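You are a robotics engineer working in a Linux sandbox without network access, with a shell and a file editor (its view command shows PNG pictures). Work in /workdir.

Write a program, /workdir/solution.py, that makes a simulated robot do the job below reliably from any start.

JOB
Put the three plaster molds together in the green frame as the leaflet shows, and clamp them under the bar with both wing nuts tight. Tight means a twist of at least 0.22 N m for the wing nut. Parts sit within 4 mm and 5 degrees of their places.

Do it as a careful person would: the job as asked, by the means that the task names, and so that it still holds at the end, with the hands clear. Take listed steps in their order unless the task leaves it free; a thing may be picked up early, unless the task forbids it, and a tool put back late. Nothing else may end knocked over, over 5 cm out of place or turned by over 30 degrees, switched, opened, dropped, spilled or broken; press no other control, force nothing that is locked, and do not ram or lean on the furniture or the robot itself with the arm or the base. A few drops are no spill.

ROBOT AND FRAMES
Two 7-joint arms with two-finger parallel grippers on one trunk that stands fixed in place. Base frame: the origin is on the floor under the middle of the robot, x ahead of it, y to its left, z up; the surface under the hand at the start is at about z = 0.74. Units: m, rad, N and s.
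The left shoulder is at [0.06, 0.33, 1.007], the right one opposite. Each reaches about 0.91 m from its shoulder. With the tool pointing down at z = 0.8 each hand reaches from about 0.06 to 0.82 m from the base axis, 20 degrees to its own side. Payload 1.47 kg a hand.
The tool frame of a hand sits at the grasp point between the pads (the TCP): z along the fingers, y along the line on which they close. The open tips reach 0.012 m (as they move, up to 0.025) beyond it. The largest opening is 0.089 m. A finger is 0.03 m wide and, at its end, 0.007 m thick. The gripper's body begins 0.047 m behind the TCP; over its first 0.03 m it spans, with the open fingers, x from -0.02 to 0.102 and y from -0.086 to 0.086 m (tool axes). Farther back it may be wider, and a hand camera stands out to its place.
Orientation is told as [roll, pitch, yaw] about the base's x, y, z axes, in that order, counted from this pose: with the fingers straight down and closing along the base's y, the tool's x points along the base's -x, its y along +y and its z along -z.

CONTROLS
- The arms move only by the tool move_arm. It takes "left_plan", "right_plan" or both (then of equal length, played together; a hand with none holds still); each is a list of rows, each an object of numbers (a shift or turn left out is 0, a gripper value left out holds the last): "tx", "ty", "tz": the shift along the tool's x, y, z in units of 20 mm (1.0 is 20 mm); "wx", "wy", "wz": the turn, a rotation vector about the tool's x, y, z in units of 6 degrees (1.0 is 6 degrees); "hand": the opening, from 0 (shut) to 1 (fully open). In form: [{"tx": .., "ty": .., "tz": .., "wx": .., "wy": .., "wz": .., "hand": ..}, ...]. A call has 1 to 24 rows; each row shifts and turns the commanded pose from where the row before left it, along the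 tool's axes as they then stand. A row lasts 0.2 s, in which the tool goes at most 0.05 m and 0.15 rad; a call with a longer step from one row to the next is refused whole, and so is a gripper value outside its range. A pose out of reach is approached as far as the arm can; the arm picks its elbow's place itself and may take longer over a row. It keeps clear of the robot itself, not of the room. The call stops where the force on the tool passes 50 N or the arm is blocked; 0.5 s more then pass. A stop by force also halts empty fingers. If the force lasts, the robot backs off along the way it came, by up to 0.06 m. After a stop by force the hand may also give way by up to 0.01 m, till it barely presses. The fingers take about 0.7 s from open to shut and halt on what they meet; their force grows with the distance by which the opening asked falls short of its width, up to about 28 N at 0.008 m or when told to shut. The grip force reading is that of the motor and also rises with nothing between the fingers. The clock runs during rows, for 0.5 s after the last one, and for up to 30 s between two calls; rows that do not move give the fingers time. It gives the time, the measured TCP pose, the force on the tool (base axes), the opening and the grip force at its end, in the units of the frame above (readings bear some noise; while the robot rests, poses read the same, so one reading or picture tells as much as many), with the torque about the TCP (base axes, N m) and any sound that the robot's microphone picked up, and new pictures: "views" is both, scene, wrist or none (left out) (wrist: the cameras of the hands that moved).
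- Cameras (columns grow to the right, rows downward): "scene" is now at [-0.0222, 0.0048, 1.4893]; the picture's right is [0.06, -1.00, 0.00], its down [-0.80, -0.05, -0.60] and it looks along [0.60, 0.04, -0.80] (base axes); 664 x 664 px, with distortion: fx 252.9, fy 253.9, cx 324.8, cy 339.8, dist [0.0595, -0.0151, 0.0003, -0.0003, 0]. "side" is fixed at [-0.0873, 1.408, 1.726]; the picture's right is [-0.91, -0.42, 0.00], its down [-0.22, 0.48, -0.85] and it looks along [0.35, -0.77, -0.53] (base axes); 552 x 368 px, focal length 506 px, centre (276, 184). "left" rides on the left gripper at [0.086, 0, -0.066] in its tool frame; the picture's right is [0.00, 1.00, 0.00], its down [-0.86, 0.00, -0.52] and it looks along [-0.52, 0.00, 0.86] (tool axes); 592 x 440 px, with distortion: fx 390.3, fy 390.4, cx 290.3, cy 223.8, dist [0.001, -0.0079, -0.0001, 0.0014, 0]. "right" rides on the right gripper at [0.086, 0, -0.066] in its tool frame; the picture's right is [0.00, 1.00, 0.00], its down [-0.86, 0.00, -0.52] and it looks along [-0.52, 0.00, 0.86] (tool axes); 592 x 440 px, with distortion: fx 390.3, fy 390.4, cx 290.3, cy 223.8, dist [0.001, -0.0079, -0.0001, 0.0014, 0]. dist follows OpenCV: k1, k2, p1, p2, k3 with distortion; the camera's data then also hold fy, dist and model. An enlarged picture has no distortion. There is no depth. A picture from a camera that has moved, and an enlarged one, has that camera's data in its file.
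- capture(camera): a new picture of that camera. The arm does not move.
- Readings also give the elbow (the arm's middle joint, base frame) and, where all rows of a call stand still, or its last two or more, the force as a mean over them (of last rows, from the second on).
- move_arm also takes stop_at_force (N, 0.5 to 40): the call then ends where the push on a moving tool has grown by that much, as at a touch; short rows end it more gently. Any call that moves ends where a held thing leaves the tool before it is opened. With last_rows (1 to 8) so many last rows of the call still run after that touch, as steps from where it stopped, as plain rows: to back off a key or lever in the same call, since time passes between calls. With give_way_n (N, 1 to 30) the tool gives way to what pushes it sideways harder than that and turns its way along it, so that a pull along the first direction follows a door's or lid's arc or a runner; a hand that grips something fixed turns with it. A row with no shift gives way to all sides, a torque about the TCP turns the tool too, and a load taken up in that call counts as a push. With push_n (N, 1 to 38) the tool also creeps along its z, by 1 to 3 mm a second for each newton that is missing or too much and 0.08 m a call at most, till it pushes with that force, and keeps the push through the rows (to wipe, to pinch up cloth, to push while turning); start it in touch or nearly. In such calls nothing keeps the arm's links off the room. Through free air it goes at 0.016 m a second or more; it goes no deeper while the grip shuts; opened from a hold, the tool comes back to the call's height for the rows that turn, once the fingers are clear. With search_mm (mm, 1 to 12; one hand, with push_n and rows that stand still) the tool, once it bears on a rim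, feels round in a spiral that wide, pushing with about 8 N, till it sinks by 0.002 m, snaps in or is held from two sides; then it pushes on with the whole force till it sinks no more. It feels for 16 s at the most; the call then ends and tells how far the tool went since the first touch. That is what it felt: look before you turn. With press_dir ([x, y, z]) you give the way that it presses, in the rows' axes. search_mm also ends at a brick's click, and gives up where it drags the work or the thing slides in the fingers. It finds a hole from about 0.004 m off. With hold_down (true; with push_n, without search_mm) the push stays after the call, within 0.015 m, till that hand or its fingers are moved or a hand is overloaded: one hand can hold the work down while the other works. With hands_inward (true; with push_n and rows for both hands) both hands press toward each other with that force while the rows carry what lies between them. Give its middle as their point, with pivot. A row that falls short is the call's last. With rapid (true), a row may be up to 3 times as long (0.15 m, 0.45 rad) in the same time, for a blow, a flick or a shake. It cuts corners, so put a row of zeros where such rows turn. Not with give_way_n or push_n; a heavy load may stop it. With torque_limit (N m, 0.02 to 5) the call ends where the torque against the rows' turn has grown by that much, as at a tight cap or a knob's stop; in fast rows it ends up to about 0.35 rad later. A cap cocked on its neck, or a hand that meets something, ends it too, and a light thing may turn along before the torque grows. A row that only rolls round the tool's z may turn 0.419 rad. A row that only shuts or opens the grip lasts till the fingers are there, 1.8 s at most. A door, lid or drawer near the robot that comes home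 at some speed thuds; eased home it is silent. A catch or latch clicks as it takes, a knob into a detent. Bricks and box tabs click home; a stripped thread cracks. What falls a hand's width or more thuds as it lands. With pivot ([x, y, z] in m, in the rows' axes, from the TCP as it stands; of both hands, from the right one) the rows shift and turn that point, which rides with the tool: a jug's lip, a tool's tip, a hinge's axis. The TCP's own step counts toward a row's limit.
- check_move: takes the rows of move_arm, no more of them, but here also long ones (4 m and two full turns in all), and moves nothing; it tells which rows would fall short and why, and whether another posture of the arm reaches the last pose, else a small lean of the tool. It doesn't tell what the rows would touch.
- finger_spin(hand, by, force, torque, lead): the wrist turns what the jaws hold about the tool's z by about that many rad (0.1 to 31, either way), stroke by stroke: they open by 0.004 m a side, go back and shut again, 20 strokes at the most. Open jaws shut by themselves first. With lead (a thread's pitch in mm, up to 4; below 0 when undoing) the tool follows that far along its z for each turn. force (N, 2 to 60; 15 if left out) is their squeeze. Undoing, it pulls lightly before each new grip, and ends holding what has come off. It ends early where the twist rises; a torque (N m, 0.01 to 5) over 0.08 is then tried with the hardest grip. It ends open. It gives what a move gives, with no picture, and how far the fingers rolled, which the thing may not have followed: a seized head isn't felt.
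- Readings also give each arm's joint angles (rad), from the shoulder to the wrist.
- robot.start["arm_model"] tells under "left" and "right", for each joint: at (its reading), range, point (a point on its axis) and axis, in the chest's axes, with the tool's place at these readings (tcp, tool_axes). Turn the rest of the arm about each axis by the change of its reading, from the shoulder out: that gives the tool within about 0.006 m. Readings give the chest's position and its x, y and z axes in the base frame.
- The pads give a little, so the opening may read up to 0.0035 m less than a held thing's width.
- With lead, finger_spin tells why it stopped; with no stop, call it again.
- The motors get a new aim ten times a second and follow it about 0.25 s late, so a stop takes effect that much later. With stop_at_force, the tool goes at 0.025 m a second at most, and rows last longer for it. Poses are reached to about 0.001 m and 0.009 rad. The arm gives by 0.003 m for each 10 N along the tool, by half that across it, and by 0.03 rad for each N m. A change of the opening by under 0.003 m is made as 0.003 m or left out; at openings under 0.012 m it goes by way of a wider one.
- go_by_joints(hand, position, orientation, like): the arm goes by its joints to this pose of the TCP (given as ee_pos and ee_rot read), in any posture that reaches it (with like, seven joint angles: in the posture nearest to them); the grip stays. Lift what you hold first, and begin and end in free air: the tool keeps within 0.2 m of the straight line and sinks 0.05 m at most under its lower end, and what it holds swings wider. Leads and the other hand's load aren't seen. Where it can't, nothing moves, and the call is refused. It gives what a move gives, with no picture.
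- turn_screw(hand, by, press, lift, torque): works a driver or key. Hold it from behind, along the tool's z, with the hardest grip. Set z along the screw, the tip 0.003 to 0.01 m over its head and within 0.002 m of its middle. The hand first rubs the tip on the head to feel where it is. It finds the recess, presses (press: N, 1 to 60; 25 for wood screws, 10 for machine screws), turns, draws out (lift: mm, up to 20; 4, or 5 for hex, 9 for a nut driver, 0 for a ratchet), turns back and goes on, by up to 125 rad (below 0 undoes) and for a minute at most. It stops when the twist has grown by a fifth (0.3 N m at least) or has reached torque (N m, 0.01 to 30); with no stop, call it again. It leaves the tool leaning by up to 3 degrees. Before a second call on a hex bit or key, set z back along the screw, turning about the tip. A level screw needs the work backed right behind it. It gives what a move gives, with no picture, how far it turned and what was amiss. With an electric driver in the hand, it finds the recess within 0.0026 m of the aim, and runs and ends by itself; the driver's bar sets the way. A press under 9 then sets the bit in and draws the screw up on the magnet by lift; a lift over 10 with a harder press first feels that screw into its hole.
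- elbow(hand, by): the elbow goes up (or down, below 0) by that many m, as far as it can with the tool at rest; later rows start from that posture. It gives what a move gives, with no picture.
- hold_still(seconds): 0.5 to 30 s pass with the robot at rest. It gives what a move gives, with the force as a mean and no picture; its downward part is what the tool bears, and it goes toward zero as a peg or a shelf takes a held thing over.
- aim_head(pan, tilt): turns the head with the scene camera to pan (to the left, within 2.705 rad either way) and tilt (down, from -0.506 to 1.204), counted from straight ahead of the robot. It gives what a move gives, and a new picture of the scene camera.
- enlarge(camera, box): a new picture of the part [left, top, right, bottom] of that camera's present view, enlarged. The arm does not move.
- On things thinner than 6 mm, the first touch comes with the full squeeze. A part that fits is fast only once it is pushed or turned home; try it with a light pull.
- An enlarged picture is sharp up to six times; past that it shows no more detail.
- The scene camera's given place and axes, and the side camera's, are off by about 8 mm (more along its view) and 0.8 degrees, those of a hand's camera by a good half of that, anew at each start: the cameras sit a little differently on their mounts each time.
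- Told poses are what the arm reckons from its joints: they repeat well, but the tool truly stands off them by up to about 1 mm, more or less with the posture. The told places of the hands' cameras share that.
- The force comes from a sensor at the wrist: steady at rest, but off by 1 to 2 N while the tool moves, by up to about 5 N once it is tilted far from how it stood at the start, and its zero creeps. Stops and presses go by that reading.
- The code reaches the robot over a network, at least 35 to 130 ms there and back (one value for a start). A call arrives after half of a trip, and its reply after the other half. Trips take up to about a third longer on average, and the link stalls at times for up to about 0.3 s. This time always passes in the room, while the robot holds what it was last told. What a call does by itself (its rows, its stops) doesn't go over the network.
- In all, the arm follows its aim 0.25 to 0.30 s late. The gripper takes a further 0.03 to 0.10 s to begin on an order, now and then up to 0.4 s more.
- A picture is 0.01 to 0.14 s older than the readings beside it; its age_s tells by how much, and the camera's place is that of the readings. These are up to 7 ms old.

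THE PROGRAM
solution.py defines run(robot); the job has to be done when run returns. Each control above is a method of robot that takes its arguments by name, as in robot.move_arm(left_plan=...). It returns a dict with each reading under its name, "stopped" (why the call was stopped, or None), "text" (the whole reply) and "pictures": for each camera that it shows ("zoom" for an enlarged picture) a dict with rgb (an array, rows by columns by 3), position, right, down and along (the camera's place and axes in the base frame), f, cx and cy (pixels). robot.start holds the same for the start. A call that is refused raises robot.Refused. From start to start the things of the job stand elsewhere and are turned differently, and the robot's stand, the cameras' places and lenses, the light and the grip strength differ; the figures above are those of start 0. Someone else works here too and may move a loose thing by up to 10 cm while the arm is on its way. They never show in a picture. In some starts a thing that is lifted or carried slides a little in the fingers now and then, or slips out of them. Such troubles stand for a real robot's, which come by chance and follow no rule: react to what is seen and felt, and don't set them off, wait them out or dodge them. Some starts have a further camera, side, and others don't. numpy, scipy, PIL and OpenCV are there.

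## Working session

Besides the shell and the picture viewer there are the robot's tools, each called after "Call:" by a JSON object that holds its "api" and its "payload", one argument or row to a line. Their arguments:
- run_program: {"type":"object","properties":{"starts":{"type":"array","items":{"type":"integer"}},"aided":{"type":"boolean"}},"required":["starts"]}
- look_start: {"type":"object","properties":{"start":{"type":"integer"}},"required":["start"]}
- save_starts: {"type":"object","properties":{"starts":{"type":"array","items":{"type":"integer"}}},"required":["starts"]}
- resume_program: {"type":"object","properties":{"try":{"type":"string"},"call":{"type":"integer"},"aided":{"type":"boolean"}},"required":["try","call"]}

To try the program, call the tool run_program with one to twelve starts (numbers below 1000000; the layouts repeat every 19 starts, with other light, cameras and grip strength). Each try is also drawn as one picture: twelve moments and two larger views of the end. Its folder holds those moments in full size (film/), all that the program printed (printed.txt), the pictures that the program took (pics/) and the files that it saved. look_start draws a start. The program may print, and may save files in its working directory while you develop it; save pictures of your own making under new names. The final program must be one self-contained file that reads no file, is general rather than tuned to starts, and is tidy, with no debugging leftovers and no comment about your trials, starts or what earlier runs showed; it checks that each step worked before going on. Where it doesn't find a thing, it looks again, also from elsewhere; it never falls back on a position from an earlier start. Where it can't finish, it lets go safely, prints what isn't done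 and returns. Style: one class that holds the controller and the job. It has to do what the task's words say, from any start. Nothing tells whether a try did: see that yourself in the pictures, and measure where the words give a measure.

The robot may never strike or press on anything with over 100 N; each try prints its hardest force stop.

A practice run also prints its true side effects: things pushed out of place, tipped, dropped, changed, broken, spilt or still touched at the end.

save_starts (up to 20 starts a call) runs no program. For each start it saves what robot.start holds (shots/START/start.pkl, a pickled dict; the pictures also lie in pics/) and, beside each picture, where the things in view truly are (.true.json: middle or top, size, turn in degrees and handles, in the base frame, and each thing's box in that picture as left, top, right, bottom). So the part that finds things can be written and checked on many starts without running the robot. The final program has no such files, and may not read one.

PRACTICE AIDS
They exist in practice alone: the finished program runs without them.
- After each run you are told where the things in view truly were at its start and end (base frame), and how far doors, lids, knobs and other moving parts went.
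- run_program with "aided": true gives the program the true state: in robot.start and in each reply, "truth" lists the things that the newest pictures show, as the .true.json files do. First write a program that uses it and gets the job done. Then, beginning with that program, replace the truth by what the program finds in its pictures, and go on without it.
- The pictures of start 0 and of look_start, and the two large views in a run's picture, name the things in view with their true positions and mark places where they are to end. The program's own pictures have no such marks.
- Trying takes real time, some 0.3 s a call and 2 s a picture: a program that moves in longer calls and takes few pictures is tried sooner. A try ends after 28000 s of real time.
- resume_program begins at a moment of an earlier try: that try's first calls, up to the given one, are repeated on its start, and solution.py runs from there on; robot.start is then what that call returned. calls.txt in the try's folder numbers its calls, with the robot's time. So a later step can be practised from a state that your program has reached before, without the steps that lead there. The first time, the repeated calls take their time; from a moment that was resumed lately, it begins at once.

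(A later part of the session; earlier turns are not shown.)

```bash
cd /workdir/dev && cat geo.py kin.py plan.py
```

```text
from functools import lru_cache
from itertools import product
from types import SimpleNamespace as Record

import cv2
import numpy as np
from numpy.lib.stride_tricks import sliding_window_view
from scipy.spatial import ConvexHull
from scipy.spatial.transform import Rotation

MM = 0.001
UP = np.array([0.0, 0.0, 1.0])


# ---------------------------------------------------------------- poses

def pose(rot=None, pos=(0.0, 0.0, 0.0)):
    """The 4 x 4 pose of a rotation matrix and a position."""
    out = np.eye(4)
    if rot is not None:
        out[:3, :3] = rot
    out[:3, 3] = pos
    return out


def turn(axis, degrees):
    return pose(Rotation.from_euler(axis, degrees, degrees=True).as_matrix())


def shift(x=0.0, y=0.0, z=0.0):
    return pose(None, (x, y, z))


def inverse(a):
    return pose(a[:3, :3].T, -a[:3, :3].T @ a[:3, 3])


def moved(a, points):
    return points @ a[:3, :3].T + a[:3, 3]


def from_twist(v):
    return pose(Rotation.from_rotvec(v[3:]).as_matrix(), v[:3])


def to_twist(a):
    return np.r_[a[:3, 3], Rotation.from_matrix(a[:3, :3]).as_rotvec()]


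def nudged(place, step):
    """A pose shifted, and turned about its own origin, by a step in the base's axes."""
    return pose(Rotation.from_rotvec(step[3:]).as_matrix() @ place[:3, :3], place[:3, 3] + step[:3])


def offset_of(place, guess):
    spin = Rotation.from_matrix(place[:3, :3] @ guess[:3, :3].T).as_rotvec()
    return np.r_[place[:3, 3] - guess[:3, 3], spin]


def apart(a, b):
    """Distance (m) and angle (degrees) between two poses."""
    v = to_twist(inverse(a) @ b)
    return np.linalg.norm(v[:3]), np.degrees(np.linalg.norm(v[3:]))


def heading(a, axis=0):
    """The yaw (degrees) of one of a pose's axes."""
    return np.degrees(np.arctan2(a[1, axis], a[0, axis]))


def unit(v):
    return v / (np.linalg.norm(v, axis=-1, keepdims=True) + 1e-12)


# ---------------------------------------------------------------- shapes (given in mm)

def rect(x0, x1, y0, y1, z):
    return np.array([[x0, y0, z], [x1, y0, z], [x1, y1, z], [x0, y1, z]], float)


def plate(wide, deep, z, x=0.0):
    return rect(x - wide / 2, x + wide / 2, -deep / 2, deep / 2, z)


def ring(radius, z, x=0.0, count=20):
    a = np.arange(count) * 2 * np.pi / count
    return np.c_[x + radius * np.cos(a), radius * np.sin(a), np.full(count, z)]


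def block(x0, x1, y0, y1, z0, z1):
    return np.r_[rect(x0, x1, y0, y1, z0), rect(x0, x1, y0, y1, z1)]


def closed(loop):
    return np.r_[loop, loop[:1]]


def cage(low, high):
    """The edges of the prism between two loops."""
    return [closed(low), closed(high)] + [np.array(pair) for pair in zip(low, high)]


def along_lines(lines, step):
    """Evenly spaced points on polylines, and the lines' directions there."""
    points, tangents = [np.zeros((0, 3))], [np.zeros((0, 3))]
    for line in lines:
        for a, b in zip(line[:-1], line[1:]):
            count = max(1, int(round(np.linalg.norm(b - a) / step)))
            points.append(a + np.outer((np.arange(count) + 0.5) / count, b - a))
            tangents.append(np.tile(unit(b - a), (count, 1)))
    return np.vstack(points), np.vstack(tangents)


def shape(solids, lines, cones=(), step=2.5):
    """A body: convex solids that hide things, sharp edges, and cones (x, r0, z0, r1, z1)."""
    solids = [s * MM for s in solids]
    faces = [np.unique(np.round(ConvexHull(s).equations, 6) + 0.0, axis=0) for s in solids]
    most = max(len(f) for f in faces)
    planes = np.stack([np.resize(f, (most, 4)) for f in faces], axis=1).astype(np.float32)
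    points, tangents = along_lines(lines, step)
    corners = np.vstack(solids)
    return Record(solids=solids, planes=planes, points=points * MM, tangents=tangents, step=step * MM,
                  cones=np.array(cones) * MM, corners=corners[ConvexHull(corners).vertices],
                  low=corners.min(0), high=corners.max(0), radius=np.linalg.norm(corners, axis=1).max())


def heights(body, points):
    """How far points lie over the body's planes, by plane, solid and point."""
    return body.planes[..., :3] @ points.T.astype(np.float32) + body.planes[..., 3:]


def clearance(body, points):
    """About how far points are from the body; below 0 within it."""
    return heights(body, points).max(0).min(0)


def hidden(body, points, eye, skin=0.3 * MM):
    """Which points the body hides from the eye (all in the body's frame)."""
    start = heights(body, points) + skin
    rise = heights(body, eye[None]) + skin - start
    entering = rise < 0
    cut = -start / (rise + 1e-12)
    enter, leave = (cut * entering).max(0).clip(0), np.where(entering, 1, cut).min(0).clip(None, 1)
    return (enter < leave).any(0)


def seen_edges(body, eye):
    """The edge points and their directions that an eye (in the body's frame) sees."""
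    lines = []
    for x, r0, z0, r1, z1 in body.cones:
        out = eye[:2] - (x, 0.0)
        reach = (r0 + (r1 - r0) * (eye[2] - z0) / (z1 - z0)) / (np.linalg.norm(out) + 1e-9)
        for side in (-1, 1) if abs(reach) < 1 else ():
            a = np.arctan2(out[1], out[0]) + side * np.arccos(reach)
            lines.append(np.array([[x + r * np.cos(a), r * np.sin(a), z] for r, z in ((r0, z0), (r1, z1))]))
    points, tangents = along_lines(lines, body.step)
    points, tangents = np.vstack([body.points, points]), np.vstack([body.tangents, tangents])
    keep = ~hidden(body, points, eye)
    return points[keep], tangents[keep]
from geo import *
# ---------------------------------------------------------------- arms

TOOL_DOWN = turn("y", 180)
SIDE = {"left": 1, "right": -1}


def arm_chain(model, chest):
    """An arm's joint screws and tool pose in the base frame."""
    axes = unit(np.array(model["axis"])) @ chest[:3, :3].T
    tool = pose(Rotation.from_matrix(np.array(model["tool_axes"]).T).as_matrix(), model["tcp"])
    return Record(at=np.array(model["at"]), limits=np.array(model["range"]), axes=axes,
                  cross=np.array([np.cross(np.eye(3), a) for a in axes]),
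                  points=moved(chest, np.array(model["point"])), tool=chest @ tool,
                  sense=np.sign(np.dot(model["axis"][6], tool[:3, 2])))


def forward(chain, joints):
    """Tool poses, joint points and Jacobians for a batch of joint angles."""
    angle = (joints - chain.at)[..., None, None]
    spins = np.eye(3) + np.sin(angle) * chain.cross + (1 - np.cos(angle)) * (chain.cross @ chain.cross)
    links = np.tile(np.eye(4), (len(joints), 7, 1, 1))
    links[..., :3, :3] = spins
    links[..., :3, 3] = chain.points - np.einsum("bjik,jk->bji", spins, chain.points)
    for j in range(1, 7):
        links[:, j] = links[:, j - 1] @ links[:, j]
    axes = np.einsum("bjik,jk->bji", links[..., :3, :3], chain.axes)
    points = np.einsum("bjik,jk->bji", links[..., :3, :3], chain.points) + links[..., :3, 3]
    tools = links[:, 6] @ chain.tool
    jacobians = np.concatenate([np.cross(axes, tools[:, None, :3, 3] - points), axes], axis=2)
    return tools, points, jacobians.transpose(0, 2, 1)


def follow(chain, joints, goals, rounds):
    """Damped least squares towards the goals, the elbow rising; gives joints and what is left."""
    for _ in range(rounds + 1):
        tools, points, jac = forward(chain, joints)
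        spin = Rotation.from_matrix(goals[:, :3, :3] @ tools[:, :3, :3].transpose(0, 2, 1)).as_rotvec()
        error = np.c_[goals[:, :3, 3] - tools[:, :3, 3], spin]
        rise = np.zeros_like(joints)
        rise[:, :3] = np.cross(jac[:, 3:, :3].transpose(0, 2, 1), points[:, 3:4] - points[:, :3])[..., 2]
        pull = error - np.einsum("bij,bj->bi", jac, rise)
        pull = np.linalg.solve(jac @ jac.transpose(0, 2, 1) + 1e-4 * np.eye(6), pull[..., None])
        step = rise + (jac.transpose(0, 2, 1) @ pull)[..., 0]
        joints = joints + step / np.maximum(1.0, np.abs(step).max(1, keepdims=True) / 0.4)
    return joints, np.linalg.norm(error * (1, 1, 1, 0.2, 0.2, 0.2), axis=1)


def postures(chain, goals):
    """Elbow-up joint angles for tool poses, and the room (rad) that each leaves to the arm's limits."""
    out = goals[:, :3, 3] - 0.25 * goals[:, :3, 2] - chain.points[0]
    joints = np.tile([0.0, 0.1, 0.0, 1.9, 0.0, 1.1, 0.0], (len(goals), 1))
    joints[:, 0] = np.arctan2(out[:, 1], out[:, 0]) * np.sign(chain.axes[0, 2])
    spin = forward(chain, joints)[0][:, :3, :3].transpose(0, 2, 1) @ goals[:, :3, :3]
    joints[:, 6] = chain.sense * np.arctan2(spin[:, 1, 0] - spin[:, 0, 1], spin[:, 0, 0] + spin[:, 1, 1])
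    joints, error = follow(chain, joints, goals, 14)
    joints = (joints + np.pi) % (2 * np.pi) - np.pi
    room = np.minimum(joints - chain.limits[:, 0], chain.limits[:, 1] - joints) - (0, 0, 0, 0.1, 0.5, 0, 0.25)
    room[:, [3, 5]] = np.minimum(room[:, [3, 5]], joints[:, [3, 5]] - (0.45, 0.15))
    return joints, np.where(error < 0.003, room.min(1), -1.0)


def glide(start, goal, step=0.045, swing=0.14):
    """Poses from start to goal: straight, tipping the shortest way while rolling about the tool."""
    za, zb = start[:3, 2], goal[:3, 2]
    tip = unit(np.cross(za, zb)) * np.arccos(np.clip(za @ zb, -1, 1))
    rest = (Rotation.from_rotvec(tip).as_matrix() @ start[:3, :3]).T @ goal[:3, :3]
    roll, way = np.arctan2(rest[1, 0], rest[0, 0]), goal[:3, 3] - start[:3, 3]
    count = int(max(np.linalg.norm(way) / step, np.hypot(np.linalg.norm(tip), roll) / swing)) + 1
    return [pose(Rotation.from_rotvec(s * tip).as_matrix() @ start[:3, :3], start[:3, 3] + s * way)
            @ turn("z", np.degrees(s * roll)) for s in np.arange(1, count + 1) / count]


def route(chain, joints, start, goal, step):
    """Poses from start to goal as the arm passes them when its joints turn evenly, the elbow up."""
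    first, (last, room) = follow(chain, joints[None], start[None], 8)[0], postures(chain, goal[None])

    def way(count):
        tools = forward(chain, np.linspace(first[0], last[0], count + 1))[0]
        errors = np.linspace(offset_of(start, tools[0]), offset_of(goal, tools[-1]), count + 1)
        return [nudged(tool, error) for tool, error in zip(tools, errors)]

    if room[0] < -0.5:
        return [start] + glide(start, goal, step)
    marks = way(8)
    longest = (np.array([apart(a, b) for a, b in zip(marks, marks[1:])]) / (step, 7.8)).max()
    return way(int(8 * longest) + 1)


def elbow_sag(chain, joints):
    """How much higher the elbow could be with the tool at rest."""
    tools, points, _ = forward(chain, joints[None])
    return forward(chain, follow(chain, joints[None], tools, 12)[0])[1][0, 3, 2] - points[0, 3, 2]


def rows_of(start, poses):
    """The rows of move_arm that lead from start through the poses."""
    scale = np.repeat([0.02, np.radians(6)], 3)
    steps = [to_twist(inverse(a) @ b) / scale for a, b in zip([start] + poses[:-1], poses)]
    return [dict(zip(("tx", "ty", "tz", "wx", "wy", "wz"), map(float, step))) for step in steps]
from geo import *
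from parts import *
from vis import *
from kin import *
# ---------------------------------------------------------------- room to move

ORIGIN, CELLS = np.array([0.0, -0.8, TABLE]), (1100, 1600)
GAP = 3 * MM


def skin(low, high, step):
    """Points on the faces of the frustum between two rects."""
    counts = (np.ptp(np.r_[low, high], axis=0) / step).astype(int) + 2
    grid = np.stack(np.meshgrid(*[np.linspace(0, 1, n) for n in counts]), -1).reshape(-1, 3)
    grid = grid[(grid % 1 == 0).any(1)]
    first, last = (loop[0] + grid * (loop[2] - loop[0]) for loop in (low, high))
    return first + grid[:, 2:] * (last - first)


@lru_cache(maxsize=None)
def hand_skin(width, gap=GAP):
    """Points on a hand, in the tool's frame, whose fingers move between a width and a gap beyond it."""
    inner, outer, tip = width / 2 / MM, (width / 2 + gap) / MM, finger_tip(width) / MM
    pad = ((12.5, 7, 0), (15, 7, 3), (15, 7, 40))
    link = ((9, 7, 7), (9, 12.5, 10), (10, 12.5, 47), (10, 31, 64), (10, 41, 84), (10, 41, 100))
    patches = []
    for side in (-1, 1):
        for profile, step in ((pad, 4.5), (link, 8)):
            cuts = [rect(-x, x, side * inner, side * (outer + y), tip - back) for x, y, back in profile]
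            patches += [skin(a, b, step) for a, b in zip(cuts, cuts[1:])]
    for low, high, step in ((rect(-25, 25, -53, 53, -47), rect(-35, 35, -53, 53, -150), 11),
                            (rect(30, 110, -27, 27, -46), rect(30, 114, -27, 27, -102), 11),
                            (rect(-59, -30, -19, 19, -88), rect(-59, -30, -19, 19, -132), 11),
                            (plate(90, 90, -150), plate(100, 100, -300), 22)):
        patches.append(skin(low, high, step))
    return (np.vstack(patches) * MM).astype(np.float32)


def relief(scene):
    """The heights of the things' tops (mm over the table) on a grid of 1 mm."""
    top = np.zeros(CELLS, np.uint8)
    for item in scene:
        for solid in item.body.solids:
            corners = (moved(item.pose, solid) - ORIGIN) / MM
            low = corners.min(0)[:2].astype(int).clip(0, CELLS)
            high = (corners.max(0)[:2].astype(int) + 2).clip(0, CELLS)
            patch = top[low[0]:high[0], low[1]:high[1]]
            x, y = np.ogrid[low[0]:high[0], low[1]:high[1]]
            roof = np.full(patch.shape, min(corners[:, 2].max(), 254))
            for a, b, c, d in np.unique(ConvexHull(corners).equations.round(4), axis=0):
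                if c > -0.2:
                    roof = np.minimum(roof, (0.5 * np.hypot(a, b) - a * x - b * y - d) / max(c, 1e-3))
            outline = cv2.convexHull(np.rint(corners[:, 1::-1] - low[::-1]).astype(np.int32))
            if patch.size:
                inside = cv2.fillConvexPoly(np.zeros_like(patch), outline, 1)
                np.maximum(patch, inside * np.rint(roof.clip(0)).astype(np.uint8), out=patch)
    return top


def make_site(scene, misses=()):
    """The relief of a scene, bare and widened by several margins, and the tool poses that failed in it."""
    top = relief(scene)
    tight, easy = (cv2.dilate(top, cv2.getStructuringElement(cv2.MORPH_ELLIPSE, (n, n))) for n in (5, 13))
    wide, far = (cv2.dilate(top, np.ones((n, n), np.uint8)) for n in (37, 111))
    return Record(top=top, tight=tight, easy=easy, wide=wide, far=far, misses=misses)


def depth_in(top, points):
    """How far the deepest of each set of points (axes before points) lies under a relief."""
    x, y = (((points[..., k, :] - ORIGIN[k]) / MM + 0.5).astype(np.int32).clip(0, CELLS[k] - 1) for k in (0, 1))
    return (top[x, y] * np.float32(MM) - points[..., 2, :]).max(-1) + TABLE


def carried(poses, points):
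    poses = np.asarray(poses, np.float32)
    return poses[..., :3, :3] @ points.T.astype(np.float32) + poses[..., :3, 3:]


def backed_off(tools, distance):
    """Tool poses moved as nearly upwards as they can be along their pads."""
    across, out = tools[..., :3, 1], tools.copy()
    out[..., :3, 3] += distance * unit(UP - across * across[..., 2:])
    return out


def passage(top, margin, chain, joints, start, goal, points):
    """The poses that lead the hand's points from start to goal, a margin over a relief."""
    level = np.array(route(chain, joints, start, goal, min(0.03, 5 * margin)))
    z = level[:, 2, 3] + (depth_in(top, carried(level, points)) + margin).clip(0)
    z = np.maximum(z, np.minimum(np.maximum(np.r_[z[1:], 0], np.r_[0, z[:-1]]), z + 0.03))
    for _ in range(len(z) ** 2):
        z[1:-1] = np.maximum(z[1:-1], (z[:-2] + z[2:]) / 2)
    level[:, 2, 3] = z
    poses = glide(start, level[0]) + [level[0]]
    for a, b in zip(level, level[1:]):
        poses += glide(a, b, swing=0.145)
    return poses + [level[-1]] + glide(level[-1], goal)


# ---------------------------------------------------------------- grasps

def grasp_pose(axis, side, angle, anchor, across, past, width):
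    """The tool's pose in a thing's frame. It closes along an axis, comes at an angle about it, and has
    its tips so far (mm) across and past an anchor."""
    closing = side * np.eye(3)[axis]
    ahead = Rotation.from_rotvec(np.radians(angle) * np.eye(3)[axis]).apply(-np.eye(3)[1 if axis == 2 else 2])
    tips = pose(np.c_[np.cross(closing, ahead), closing, ahead], np.multiply(anchor, MM))
    return tips @ shift(across * MM, 0, past * MM - finger_tip(width))


def block_grasps(size, axes):
    """Grasps of a block (mm) along the axes, given with their costs; small or lopsided holds cost more."""
    grasps, half = [], np.array(size) / 2
    pad = np.stack(np.meshgrid(np.arange(-14, 15, 2), 0, np.arange(-39, 0, 2)), -1).reshape(-1, 3)
    for (axis, extra), side, angle, across, past in product(axes.items(), (1, -1), range(0, 360, 15),
                                                             (0, 10, -10, 20, -20), (4, 0, -5, -11, -18)):
        width = size[axis] * MM
        tool = grasp_pose(axis, side, angle, (0, 0, 0), across, past, width)
        touch = moved(tool, pad * MM + finger_tip(width) * UP) / MM
        touch = touch[(np.abs(touch) < half).all(1)]
        if len(touch) > 45 and half @ np.abs(tool[:3, 2]) + past < 44:
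            weak = 2.5 * max(0, 1 - len(touch) / 110) + (np.linalg.norm(touch.mean(0)) / 25) ** 2
            grasps.append(Record(tool=tool, width=width, cost=extra + weak, final=True, rough=False))
    return grasps


def nut_grasps():
    """A nut is screwed on by the faces of its wings, and turned over by their tips."""
    grasps = [Record(tool=grasp_pose(1, side, 0, (0, 0, 0), 0, -2.5, 0.0033), width=0.0033, cost=0.0, final=True,
                     rough=False) for side in (1, -1)]
    for side, angle, across, past in product((1, -1), range(0, 360, 5), (0, 5, -5, 9, -9), (3.5, 5, 8)):
        grasps.append(Record(tool=grasp_pose(0, side, angle, (0, 0, 2.4), across, past, 0.046), width=0.046,
                             cost=(across / 12) ** 2 + (8 - past) / 5, final=False, rough=False))
    return grasps


def bearing(item):
    """The pose that a thing's grasps go by: a nut that has rolled on to one wing is taken as if level."""
    roll = (np.degrees(np.arctan2(*item.pose[2, :2])) + 90) % 180 - 90
    rolled = item.kind == "nut" and abs(item.pose[2, 2]) < 0.5 and abs(roll) < 16
    return item.pose @ turn("z", -roll) if rolled else item.pose


def pinches(nut):
    """Plumb grasps for a nut that lies askew, good only for moving it to level ground."""
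    grasps = []
    for axis, yaw, lift in product((0, 2), (90, 270), np.arange(1.5, 14, 3) * MM):
        tool = shift(*nut.pose[:3, 3]) @ turn("z", heading(nut.pose, axis) + yaw) @ TOOL_DOWN
        corners = moved(inverse(tool) @ nut.pose, nut.body.corners)
        ends = corners[[corners[:, 1].argmin(), corners[:, 1].argmax()]]
        width, tips = round(np.ptp(ends[:, 1]), 3), corners[:, 2].max() - lift
        tool = tool @ shift(*ends.mean(0)[:2], tips - finger_tip(width))
        if lift < 2 * MM or tips > ends[:, 2].max() + 0.002:
            grasps.append(Record(tool=inverse(bearing(nut)) @ tool, width=width, cost=4 + axis + 200 * lift,
                                 final=False, rough=True))
    return grasps


GRASPS = {"foot": block_grasps((52, 84, 22), {0: 0, 1: 5, 2: 1}),
          "collar": block_grasps((52, 84, 24), {0: 0, 1: 5, 2: 1}),
          "half": block_grasps((52, 43, 66), {0: 0, 1: 1.5, 2: 3}),
          "bar": block_grasps((60, 44, 18), {1: 0, 2: 1}),
          "nut": nut_grasps()}


# ---------------------------------------------------------------- planning

EASY = 7.0


def lean_of(tools):
    return np.degrees(np.arccos(-tools[..., 2, 2].clip(-1, 1)))


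def lean_cost(tools):
    return np.where((lean_of(tools) < 68) & (np.abs(tools[..., 2, 1]) < 0.6), lean_of(tools) / 30, np.inf)


def crowding(site, tools, width):
    """The cost of the hand's coming near to things at the tool poses; infinite where it would touch."""
    points = carried(tools, hand_skin(width))
    depth = depth_in(site.tight, points)
    near = np.maximum(depth_in(site.easy, points), depth)
    askew = (depth < 0) & (np.abs(tools[:, 2, 1]) > 0.05)
    for distance in (0.02, 0.045):
        later = depth_in(site.tight, carried(backed_off(tools[askew], distance), hand_skin(width)))
        depth[askew] = np.maximum(depth[askew], later)
    return np.where(depth < -0.7 * MM, 1.5 * np.clip(near / (5 * MM) + 0.7, 0, 1), np.inf)


def straining(site, chain, tools):
    """The cost of an arm's reaching the tool poses and rising from them; infinite where it can't."""
    both = np.r_[tools, shift(z=0.07) @ tools @ shift(z=-0.02)]
    joints, room = postures(chain, both)
    _, points, jacobians = forward(chain, joints)
    forearm = points[:, 4, :, None] + jacobians[:, 3:, 4, None] * np.array([0.0, 0.08, 0.16])
    own_side = np.minimum(*(np.sign(chain.points[0, 1]) * y for y in (both[:, 1, 3], points[:, 4, 1]))) > -0.22
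    room = np.where(own_side & (depth_in(site.far, forearm) < -0.07), room, -1).reshape(2, -1).min(0)
    return np.where(room > 0, 2 * (1 - room / 0.4).clip(0), np.inf)


def effort(site, chains, tools, holds):
    """The costs of the holds (grasps by a hand) at their tool poses."""
    cost = lean_cost(tools)
    for missed in site.misses:
        gaps = np.linalg.norm(tools[:, :3] - missed[:3], axis=1)
        cost += 1.5 * (gaps < (0.3, 0.3, 0.3, 0.03)).all(1)
    for width in {hold.width for hold in holds}:
        some = np.isfinite(cost) & (np.array([hold.width for hold in holds]) == width)
        cost[some] += crowding(site, tools[some], width)
    for hand, chain in chains.items():
        some = np.isfinite(cost) & np.array([hold.hand == hand for hold in holds], bool)
        if some.any():
            cost[some] += straining(site, chain, tools[some])
    return cost


def holds_at(site, chains, place, holds):
    """The holds that work on a thing at a place, with the effort added to their costs, best first."""
    costs = effort(site, chains, place @ np.array([hold.tool for hold in holds]), holds) if holds else []
    found = [Record(**dict(vars(hold), cost=hold.cost + cost, origin=hold))
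             for hold, cost in zip(holds, costs) if cost < np.inf]
    return sorted(found, key=lambda hold: hold.cost)


def by_either_hand(grasps):
    return [Record(hand=hand, **vars(grasp)) for grasp in grasps for hand in SIDE]


def best_move(site, chains, holds, targets, extras, limit=np.inf):
    """The cheapest hold and target, with a cost under the limit; None if there is none."""
    if not holds:
        return None
    tools = (np.array(targets)[:, None] @ np.array([hold.tool for hold in holds])).reshape(-1, 4, 4)
    known = np.add.outer(extras, [hold.cost for hold in holds]).ravel()
    least, best = known + lean_cost(tools), None
    for some in np.array_split(np.argsort(least), len(least) // 120 + 1)[:50]:
        if least[some[0]] >= limit:
            break
        costs = known[some] + effort(site, chains, tools[some], [holds[k % len(holds)] for k in some])
        if costs.min() < limit:
            limit, (target, hold) = costs.min(), divmod(some[costs.argmin()], len(holds))
            best = Record(cost=limit, hold=holds[hold], target=targets[target], final=False)
    return best


def free_spots(site, item):
    """Places on the bare board with room for a thing, and their costs: roomy and near ones cost less."""
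    bare = cv2.distanceTransform((site.top == round((BOARD - TABLE) / MM)).astype(np.uint8), cv2.DIST_L2, 3)
    x, y = np.mgrid[0:CELLS[0]:5, 0:CELLS[1]:5].reshape(2, -1)
    room = bare[x, y] * MM - min(np.linalg.norm(item.body.high[:2]), 0.045)
    places, spots = np.c_[x, y][room > 0] * MM + ORIGIN[:2], []
    cost = 2 * (1 - room[room > 0] / 0.04).clip(0) + np.linalg.norm(places - item.pose[:2, 3], axis=1)
    while len(spots) < 30 and cost.size and cost.min() < np.inf:
        spots.append((places[cost.argmin()], cost.min()))
        cost[np.linalg.norm(places - spots[-1][0], axis=1) < 0.06] = np.inf
    return spots


def few_of(holds, count, degrees):
    """The best holds that differ in hand, or by so much in direction."""
    kept = []
    for hold in sorted(holds, key=lambda hold: hold.cost):
        if all(hold.hand != other.hand or apart(hold.tool, other.tool)[1] > degrees for other in kept):
            kept.append(hold)
        if len(kept) == count:
            break
    return kept


BARE = make_site([])


def on_bare_table(item, rest, holds):
    return holds_at(BARE, {}, set_on(item.body, rest, 0.5, 0.0, TABLE), holds)


def lay_down(site, chains, spots, item, holds, rest, slants, onward, limit):
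    """The best move to a spot where a thing, let go at one of the slants, comes to a rest from which
    one of the onward holds (None: no matter) can take it. Its by() plans it anew for another hold."""
    places = np.array([set_on(item.body, turn("z", yaw) @ rest, *spot, BOARD)
                       for spot, _ in spots for yaw in range(0, 360, 20)]).reshape(-1, 4, 4)
    costs = np.repeat([cost for _, cost in spots], 18)
    costs[depth_in(site.easy, carried(places, item.body.points)) > MM] = np.inf
    if onward is not None:
        some = costs < limit
        costs[some] += np.min([hold.cost + effort(site, chains, places[some] @ hold.tool, [hold] * some.sum())
                               for hold in onward], axis=0)
    best, some = None, costs < limit
    for slant in slants if some.any() else ():
        usable = [hold.origin for hold in few_of(on_bare_table(item, rest @ turn("x", slant), holds), 20, 3)]
        targets = [set_on(item.body, pose(place[:3, :3]) @ turn("x", slant), *place[:2, 3], BOARD)
                   for place in places[some]]
        move = best_move(site, chains, usable, targets, costs[some] + (slant / 22) ** 2, limit)
        if move:
            best, limit = move, move.cost
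            best.rest = set_on(item.body, pose(move.target[:3, :3]) @ turn("x", -slant), *move.target[:2, 3], BOARD)
            best.by = lambda hold: lay_down(site, chains, spots, item, [hold], rest, slants, onward, np.inf)
    return best


def ways_to_lie(kind):
    """The rests that a kind is laid down on, from upright to upside down, each with its slants."""
    if kind == "nut":
        return [[(np.eye(4), (0, 18, -18, 24, -24, 29, -29, 34, -34))], [(turn("x", a), (0,)) for a in (97.5, -97.5)]]
    rests = ([(0, 0)], [(90, 0), (-90, 0), (0, 90), (0, -90)], [(180, 0)])
    return [[(turn("xy", rest), (0,)) for rest in tier] for tier in rests]


def move_to_goal(site, chains, item, holds, goals):
    """The best move by one of the holds straight to one of the goals that nothing lies on."""
    ways = np.array([2 * apart(item.pose, goal)[0] for goal in goals])
    ways[depth_in(site.top, carried(goals, 0.7 * item.body.corners)) > 0.005] = np.inf
    best = best_move(site, chains, [hold for hold in holds if hold.final], goals, ways)
    if best:
        best.final = True
    return best


def move_on(site, chains, spots, item, holds, goals):
    """The best move by one of the holds: to a goal, or else to a spot from where the thing can get there."""
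    best = move_to_goal(site, chains, item, holds, goals)
    if not holds or (best and best.cost < EASY):
        return best
    final = by_either_hand(grasp for grasp in GRASPS[item.kind] if grasp.final)
    onward = [hold for goal in goals for hold in holds_at(site, chains, goal, final)]
    for tier in ways_to_lie(item.kind):
        for rest, slants in tier:
            usable = few_of(on_bare_table(item, rest, onward), 6, 12)
            if usable:
                best = lay_down(site, chains, spots, item, holds, rest, slants, usable,
                                best.cost - 1 if best else np.inf) or best
        if best:
            break
        onward = [Record(**dict(vars(hold), cost=hold.cost + (slant / 22) ** 2))
                  for rest, slants in tier for slant in slants
                  for hold in on_bare_table(item, rest @ turn("x", slant), by_either_hand(GRASPS[item.kind]))]
    return best


def move_aside(site, chains, spots, item, holds):
    """The best move that takes a thing to one of the spots, lying much as it does."""
    upwards = item.pose[2, :3]
    rests = [rest for tier in ways_to_lie(item.kind) for rest, _ in tier if rest[2, :3] @ upwards > 0.8]
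    for rest in rests + [pose(item.pose[:3, :3])] * (item.kind == "nut"):
        best = lay_down(site, chains, spots, item, holds, rest, (0,), None, np.inf)
        if best:
            return best
    return None
```

```bash
cd /workdir/dev && sed -n 280,425p job.py
```

```text
                                  and (np.array(self.misfit(item, slot)) < (0.004, 0.003, 4.0)).all()), None)
        self.frame.riders = [item for item in self.parts() if item.slot is not None]

    def is_fast(self, item):
        """Whether a part can't have left its slot: it is screwed on, or has another one on it."""
        return item.slot is not None and (item.kind == "nut" or any(
            other.slot[2, 3] > item.slot[2, 3] and abs(other.slot[0, 3] - item.slot[0, 3]) < max(
                item.body.high[0], other.body.high[0]) for other in self.frame.riders))

    def open_slots(self):
        """The leaflet's steps that aren't done, each with its kind and its empty slots."""
        steps = [(name, kind, but(places, *[item.slot for item in self.frame.riders]))
                 for name, (kind, places) in STEPS.items()]
        return [step for step in steps if step[2]]

    def goal_in(self, kind, slot):
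        """Where a part belongs: in a mold, that goes by how the mold's other parts sit in the pocket."""
        offsets = [offset_of(item.pose, self.frame.pose @ item.slot @ spin) for item in self.frame.riders
                   for spin in KINDS[item.kind].spins if kind in ("half", "collar") and item.slot[0, 3] == slot[0, 3]
                   and apart(item.pose, self.frame.pose @ item.slot @ spin)[1] < 90]
        return nudged(self.frame.pose @ slot, np.mean(offsets or [np.zeros(6)], axis=0) * (1, 1, 0, 0, 0, 1))

    # ------------------------------------------------------------ choosing

    def prospects(self, item):
        """The site around a part, and the holds that can take it there."""
        site, grasps = self.site(item), GRASPS[item.kind] + (pinches(item) if item.kind == "nut" else [])
        return site, holds_at(site, self.chains, bearing(item), by_either_hand(grasps))

    def choose(self, kind, places):
        """The best next move towards filling one of the slots; None if there is none."""
        spins = [turn("z", a) for a in range(0, 360, 90)] if kind == "nut" else KINDS[kind].spins
        goals = [self.goal_in(kind, slot) @ spin for slot in places for spin in spins]
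        loose = but(self.parts(), *self.frame.riders)
        options = [(item, *self.prospects(item)) for item in loose if item.kind == kind]
        for thorough in (False, True):
            moves = []
            for item, site, holds in options:
                move = (move_on(site, self.chains, free_spots(site, item), item, holds, goals) if thorough
                        else move_to_goal(site, self.chains, item, holds, goals))
                if move:
                    move.item, move.slot = item, None
                    if move.final:
                        move.slot = min(places, key=lambda slot: apart(self.frame.pose @ slot, move.target)[0])
                    moves.append(move)
            best = min(moves, key=lambda move: move.cost, default=None)
            if best and (thorough or best.cost < EASY):
                return best
        return self.make_way([item for item, _, _ in options], goals, loose) if options else None

    def make_way(self, wanted, goals, loose):
        """A move that takes aside the loose part nearest to the wanted ones or to their goals."""
        spots = [item.pose for item in wanted] + goals

        def nearness(other):
            return min(apart(other.pose, spot)[0] or 0.08 for spot in spots)

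        for item in sorted(loose, key=nearness):
            if nearness(item) > 0.13:
                break
            site, holds = self.prospects(item)
            away = [(spot, cost) for spot, cost in free_spots(site, item)
                    if all(np.linalg.norm(spot - other[:2, 3]) > 0.1 for other in spots)]
            move = move_aside(site, self.chains, away, item, holds)
            if move:
                move.item, move.slot = item, None
                return move
        return None

    # ------------------------------------------------------------ handling

    def is_holding(self, hand, width, slack=0.006):
        return abs(self.opening(hand) - width) < slack and self.opening(hand) > 0.0015

    def approach(self, item, hold):
        """Brings the open fingers near a part and takes a close look; gives whether it is there."""
        self.grip(hold.hand, hold.width + 0.014)
        return (self.travel(hold.hand, self.above(hold.hand, bearing(item) @ hold.tool @ shift(z=-0.085), 0.01))
                and self.glance(hold.hand, item))

    def take(self, item, hold):
        """Closes the fingers on a part, from the floor up if it lies low; gives whether they hold it."""
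        hand, site, tool = hold.hand, self.site(item), bearing(item) @ hold.tool
        depths = {gap: depth_in(site.tight, carried(tool, hand_skin(hold.width, gap))) for gap in (0.007, 0.005, GAP)}
        LOG("  depths", [round(1000 * float(v), 1) for v in depths.values()])  #DBG
        if depths[GAP] > 0.002:
            return False
        gap = next(gap for gap, depth in depths.items() if depth < depths[GAP] + MM or depth < -0.003)
        if gap < 0.007:
            self.grip(hand, hold.width + 2 * gap)
        if not self.travel(hand, backed_off(tool, 0.04), close=True):
            return False
        if depths[GAP] > -0.005 and not hold.final:
            self.feel(hand, backed_off(tool, depths[GAP] - 0.003), 3.0, 0.014)
            growth = (finger_tip(hold.width) - finger_tip(hold.width + 2 * gap)) * -tool[2, 2]
            LOG("  floor at", round(1000 * (self.tool(hand)[2, 3] - tool[2, 3]), 1), round(growth * 1000, 1))  #DBG
            self.drive(hand, [backed_off(self.aims[hand], growth)])
        else:
            self.feel(hand, tool)
        if apart(self.tool(hand), tool)[0] < 0.007 and self.tool(hand)[2, 3] < tool[2, 3] + 0.004:
            self.grip(hand, 0.0)
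            error = (inverse(tool) @ self.tool(hand))[:3, 3]
            LOG("  width", self.opening(hand), round(hold.width, 4), (1000 * error).round(1))  #DBG
            if self.is_holding(hand, hold.width, 0.004 + 0.006 * hold.rough):
                self.load = Record(item=item, hand=hand, seat=shift(-error[0], 0, -error[2]) @ inverse(hold.tool),
                                   width=round(self.opening(hand), 3), play=0.5 if hold.final else 6.0)
                return True
            self.grip(hand, hold.width + 2 * gap)
        self.withdraw(hand, 0.06)
        return False

    def let_go(self):
        """Opens the fingers as far as there is room, and withdraws."""
        hand, item = self.load.hand, self.load.item
        width = round(self.opening(hand), 3)
        roomy = depth_in(self.site(item).easy, carried(self.tool(hand), hand_skin(width))) < 0
        item.pose, self.load = self.tool(hand) @ self.load.seat, None
        self.grip(hand, width + (0.016 if roomy else 0.008))
        self.withdraw(hand, 0.05)

    def check_load(self):
        """Sees how the part sits in the fingers; gives whether it is still there."""
        load = self.load
        if not self.is_holding(load.hand, load.width) or not self.glance(load.hand, load.item):
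            return False
        load.seat = inverse(self.tool(load.hand)) @ load.item.pose
        return True

    def present_hold(self):
        return Record(hand=self.load.hand, tool=inverse(self.load.seat), width=self.load.width, cost=0.0)

    def set_down(self, move):
        """Lowers the load on to the board and lets it go; gives whether it came to that. If the part
        doesn't sit in the fingers as planned, the move is planned anew."""
        load, hand = self.load, self.load.hand
        for fresh in (False, True):
            tool = move.target @ move.hold.tool
            if not (self.travel(hand, self.above(hand, shift(z=0.025) @ tool, 0.012))
                    and self.is_holding(hand, load.width)):
                return False
            self.check_load()
            as_planned = alike(load.item.kind, load.seat, inverse(move.hold.tool), 0.005, 7)
            better = not (as_planned or fresh) and move.by(self.present_hold())
            if not better:
                break
            move = better
```

```bash
cd /workdir/dev && cat parts.py dbg.py; cat /tmp/ed1.py; cat /tmp/k.py; cat lg
```

```text
from geo import *
# ---------------------------------------------------------------- the things

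TABLE, BOARD = 0.740, 0.752
FLOORS = BOARD + np.array([-12, 0, 10, 27, 89, 113, 131]) * MM
POCKETS, STUDS = (-88, 0, 88), (-150, 150)


def frame_shape():
    low, high = plate(334.6, 110.4, 0.8), plate(334.8, 110.8, 10)
    solids, lines = [np.r_[low - (0, 0, 0.8), high]], cage(low, high)
    for x in POCKETS:
        for s in (-1, 1):
            solids.append(block(x + 27.5 * s, x + 30.5 * s, -46.5, 46.5, 0, 15))
            solids.append(block(x - 30.5, x + 30.5, 43.25 * s, 46.5 * s, 0, 15))
        lines += [closed(plate(*size, z, x)) for size in ((55, 86.5), (61, 93)) for z in (10, 15)]
    solids += [np.r_[ring(4, 0, x, 8), ring(4, 139, x, 8)] for x in STUDS]
    lines += [closed(ring(3, 139, x, 8)) for x in STUDS]
    return shape(solids, lines, [(x, 4, 20, 4, 137) for x in STUDS], 4)


def bar_shape():
    low, high = plate(336, 44, -9), plate(336, 44, 9)
    holes = [ring(13.5, 9, x) for x in POCKETS] + [ring(5, 9, x, 12) for x in STUDS]
    return shape([np.r_[low, high]], cage(low, high) + [closed(hole) for hole in holes], step=4)


def dished(height, side):
    """Solids and edges of a mold block with the tenons' recess in its top (1) or bottom (-1)."""
    z = side * height / 2
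    back, face = plate(52, 84, -z), plate(52, 84, z)
    rim, floor = plate(41, 73, z), plate(38, 70, z - 5 * side)
    walls = [np.vstack([loop[[i - 1, i]] for loop in (back, face, rim, floor)]) for i in range(4)]
    return walls + [np.r_[back, plate(52, 84, z - 5 * side)]], cage(back, face) + cage(rim, floor)


def foot_shape():
    return shape(*dished(22, 1))


def collar_shape():
    solids, lines = dished(24, -1)
    return shape(solids, lines + [closed(ring(13, 12)), closed(ring(8, -7))])


def half_shape():
    """A mold half: the cavity faces -y, its neck is up, the ridge is at +x."""
    cavity = [(10, -33), (14.5, -24), (16, -15), (15.6, -5), (7, 19.6), (8, 33)]
    outline = np.array([[-20, -21], [-26, -21], [-26, 21], [26, 21], [26, -21], [23.8, -21],
                        [21.5, -23.3], [20, -21]], float)
    ends = [np.c_[outline, np.full(len(outline), z)] for z in (-28, 28)]
    solids = [block(-26, 26, -5, 21, -28, 28)]
    lines = ends + [np.array([ends[0][i], ends[1][i]]) for i in (1, 2, 3, 4, 6)]
    for s, bore in ((-1, cavity[0][0]), (1, cavity[-1][0])):
        root, tip = rect(-20, 20, -21, 15, 28 * s), rect(-18.5, 18.5, -21, 13.5, 33 * s)
        mouth = ring(bore, 33 * s, 0, 16)[:9] - (0, 21, 0)
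        lines += [root[[1, 2, 3, 0]], np.r_[mouth[:1], tip[[1, 2, 3, 0]], mouth[::-1]]]
        lines += [np.array(pair) for pair in zip(root, tip)]
        lines.append(np.array([[s * r, -21, z] for r, z in cavity]))
        solids.append(block(16 * s, 26 * s, -21, 21, -28, 28))
        solids.append(np.r_[rect(-20, 20, bore - 21, 15, 27 * s), rect(-18.5, 18.5, bore - 21, 13.5, 33 * s)])
        solids += [np.r_[rect(e * bore, e * 20, -21, 15, 28 * s), rect(e * bore, e * 18.5, -21, 13.5, 33 * s)]
                   for e in (-1, 1)]
    return shape(solids, lines)


def nut_shape():
    """A wing nut; its origin is 12 mm over its base."""
    wing = [(8.7, -9.3), (14.9, -7.8), (23, 2.4), (21.8, 10.8), (14, 11.1), (7.3, 0.2)]
    solids = [np.r_[ring(9.5, -12, 0, 12), ring(8.1, 0.2, 0, 12)]]
    lines = [closed(ring(r, z, 0, 14)) for r, z in ((9.5, -12), (8.1, 0.2), (4.85, 0.2), (4.85, -12))]
    for s in (-1, 1):
        faces = [np.array([[s * x, y, z] for x, z in wing]) for y in (-1.65, 1.65)]
        solids.append(np.vstack(faces))
        lines += faces
    return shape(solids, lines, [(0, 9.5, -12, 8.1, 0.2)], 1.5)


def board_shape():
    """The board, and the table's front edge before it."""
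    low, high = plate(780, 330, -12), plate(780, 330, 0)
    return shape([np.r_[low, high]], cage(low, high) + [rect(-390, 390, -205, 0, -12)[:2]], step=8)


def leaflet_shape():
    """The leaflet leans back (+y) on its wedge."""
    face = np.array([[-213, 0, 0], [213, 0, 0], [213, 160, 256], [-213, 160, 256]], float)
    wedge = np.r_[rect(-205, 205, 2, 190, 0), [[-205, 95, 150], [205, 95, 150]]]
    return shape([np.r_[face, face + (0, 2, -1)], wedge], [closed(face)], step=8)


def kind_of(body, tint, count, rests=((0, 0),), usual=1, twin=True):
    """A kind of thing. Its rests are turns about its x and y, the usual ones first; a twin looks
    the same half a turn on."""
    return Record(body=body, tint=tint, count=count, rests=[turn("xy", rest) for rest in rests], usual=usual,
                  spins=[turn("z", a) for a in ((0, 180) if twin else (0,))])


ON_ANY_FACE = ((0, 0), (180, 0), (90, 0), (0, 90), (-90, 0), (0, -90))
KINDS = {"frame": kind_of(frame_shape(), "green", 1),
         "board": kind_of(board_shape(), None, 1),
         "leaflet": kind_of(leaflet_shape(), "pale", 1, twin=False),
         "bar": kind_of(bar_shape(), "yellow", 1),
         "foot": kind_of(foot_shape(), "pale", 3, ON_ANY_FACE[:4]),
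         "half": kind_of(half_shape(), "pale", 6, ON_ANY_FACE, twin=False),
         "collar": kind_of(collar_shape(), "pink", 3, ON_ANY_FACE[:4]),
         "nut": kind_of(nut_shape(), "pale", 2, ((0, 0), (119, 0), (97.5, 11.5), (97.5, -11.5), (180, 0)), 4)}


def thing(kind, place):
    """A thing of the scene, with the slot that it fills and the riders that sit fast on it."""
    return Record(kind=kind, body=KINDS[kind].body, pose=place, slot=None, riders=[])


def set_pose(item, place):
    for rider in item.riders:
        rider.pose = place @ inverse(item.pose) @ rider.pose
    item.pose = place


def but(items, *left_out):
    return [item for item in items if not any(item is other for other in left_out)]


def lowest(body, place):
    return moved(place, body.corners)[:, 2].min()


def set_on(body, rotation, x, y, z):
    """The pose of a body, so turned, that stands at (x, y) on a surface of height z."""
    return shift(x, y, z - lowest(body, rotation)) @ rotation


def slots(kind, xs, y, z, yaw=0):
    return kind, [shift(x * MM, y * MM, z * MM) @ turn("z", yaw) for x in xs]


STEPS = {"feet": slots("foot", POCKETS, 0, 21),
         "far halves": slots("half", POCKETS, 21, 60),
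         "near halves": slots("half", POCKETS, -21, 60, 180),
         "collars": slots("collar", POCKETS, 0, 101),
         "bar": slots("bar", (0,), 0, 122),
         "wing nuts": slots("nut", STUDS, 0, 150)}
_log = open("log.txt", "w")
_n = [0]
def LOG(*a): print(*a, file=_log, flush=True)
def show(t, rated=True):
    r = getattr(t, "rating", None) if rated else None
    return "%s %s yaw %.1f tilt %.1f" % (t.kind, (t.pose[:3, 3] * 1000).round(1).tolist(), heading(t.pose), np.degrees(np.arccos(np.clip(t.pose[2, 2], -1, 1)))) + (" R%.2f/%.2f/%.2f" % (r.edges, r.colour, r.length) if r else "")
def SAVE(view, scene):
    import pickle
    _n[0] += 1
    im = np.clip(view.image, 0, 255).astype(np.uint8).copy()
    for t in scene:
        for u in edges_in(view, t, scene)[1]:
            cv2.circle(im, (int(u[0] * 16), int(u[1] * 16)), 12, (255, 0, 0), -1, cv2.LINE_AA, 4)
    cv2.imwrite("g%03d.jpg" % _n[0], im[..., ::-1], [1, 88])
    pickle.dump((view.told, view.pose, view.fingers[0].pose, [(t.kind, t.pose) for t in scene]), open("g%03d.pkl" % _n[0], "wb"))
    LOG("  saved g%03d" % _n[0])
def STATE(m):
    LOG("END t", m.reply["t"])
    LOG("STATE", repr(({h: x.round(6).tolist() for h, x in m.mounts.items()}, [(t.kind, t.pose.round(6).tolist()) for t in m.scene])))
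np.set_printoptions(suppress=True, linewidth=200)
import re
def sub(f, a, b, n=1):
    t=open(f).read(); assert t.count(a)>=1, (f,a); assert n!=1 or t.count(a)==1, (f,a,t.count(a)); open(f,'w').write(t.replace(a,b))
def cut(f, a, b, new):
    """replace from the start of a up to (not including) b"""
    t=open(f).read(); i=t.index(a); j=t.index(b,i+1) if b else len(t); open(f,'w').write(t[:i]+new+t[j:])
from data import *
from plan import *
st=pickle.load(open('/workdir/shots/2/start.pkl','rb'))
chest = pose(np.array(st["chest axes"]).T, st["chest position"])
chains={h:arm_chain(st['arm_model'][h],chest) for h in SIDE}
L=[l for l in open('/workdir/runs/015_start2/log.txt') if l.startswith('STATE')][0]
mounts,sc=eval(L[6:]); scene=[thing(k,np.array(p)) for k,p in sc]
if __name__=='__main__':
  site=make_site([t for t in scene if t.kind!='nut'])
  ch=chains['left']
  for spot in ((0.42,0.33),(0.30,0.3),(0.5,0.36)):
    for lean in (60,45,-30):
      print('spot',spot,'lean',lean)
      for yaw in range(0,360,30):
        tool=shift(*spot,0.768)@turn('z',yaw)@turn('y',-lean)@turn('z',180)@TOOL_DOWN@shift(z=-0.022)
        j,room=postures(ch,tool[None])
        pts=forward(ch,j)[1][0]
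        print('  yaw',yaw,'z',tool[:3,2].round(1),np.degrees(j[0]).round(),'room %.2f'%room[0],'crowd',crowding(site,tool[None],0.046).round(1),'strain',straining(site,ch,tool[None]).round(1),'wrist',pts[4].round(2))
#!/bin/bash
# short form of a run's log
grep -v "^  frame\|^STATE\|^  revise\|^  regrip\|^  twist" $1/log.txt | awk '/glance/{l=$0; next} /saved/{print "  " $2, substr(l,10,140); next} {print substr($0,1,170)}'
```

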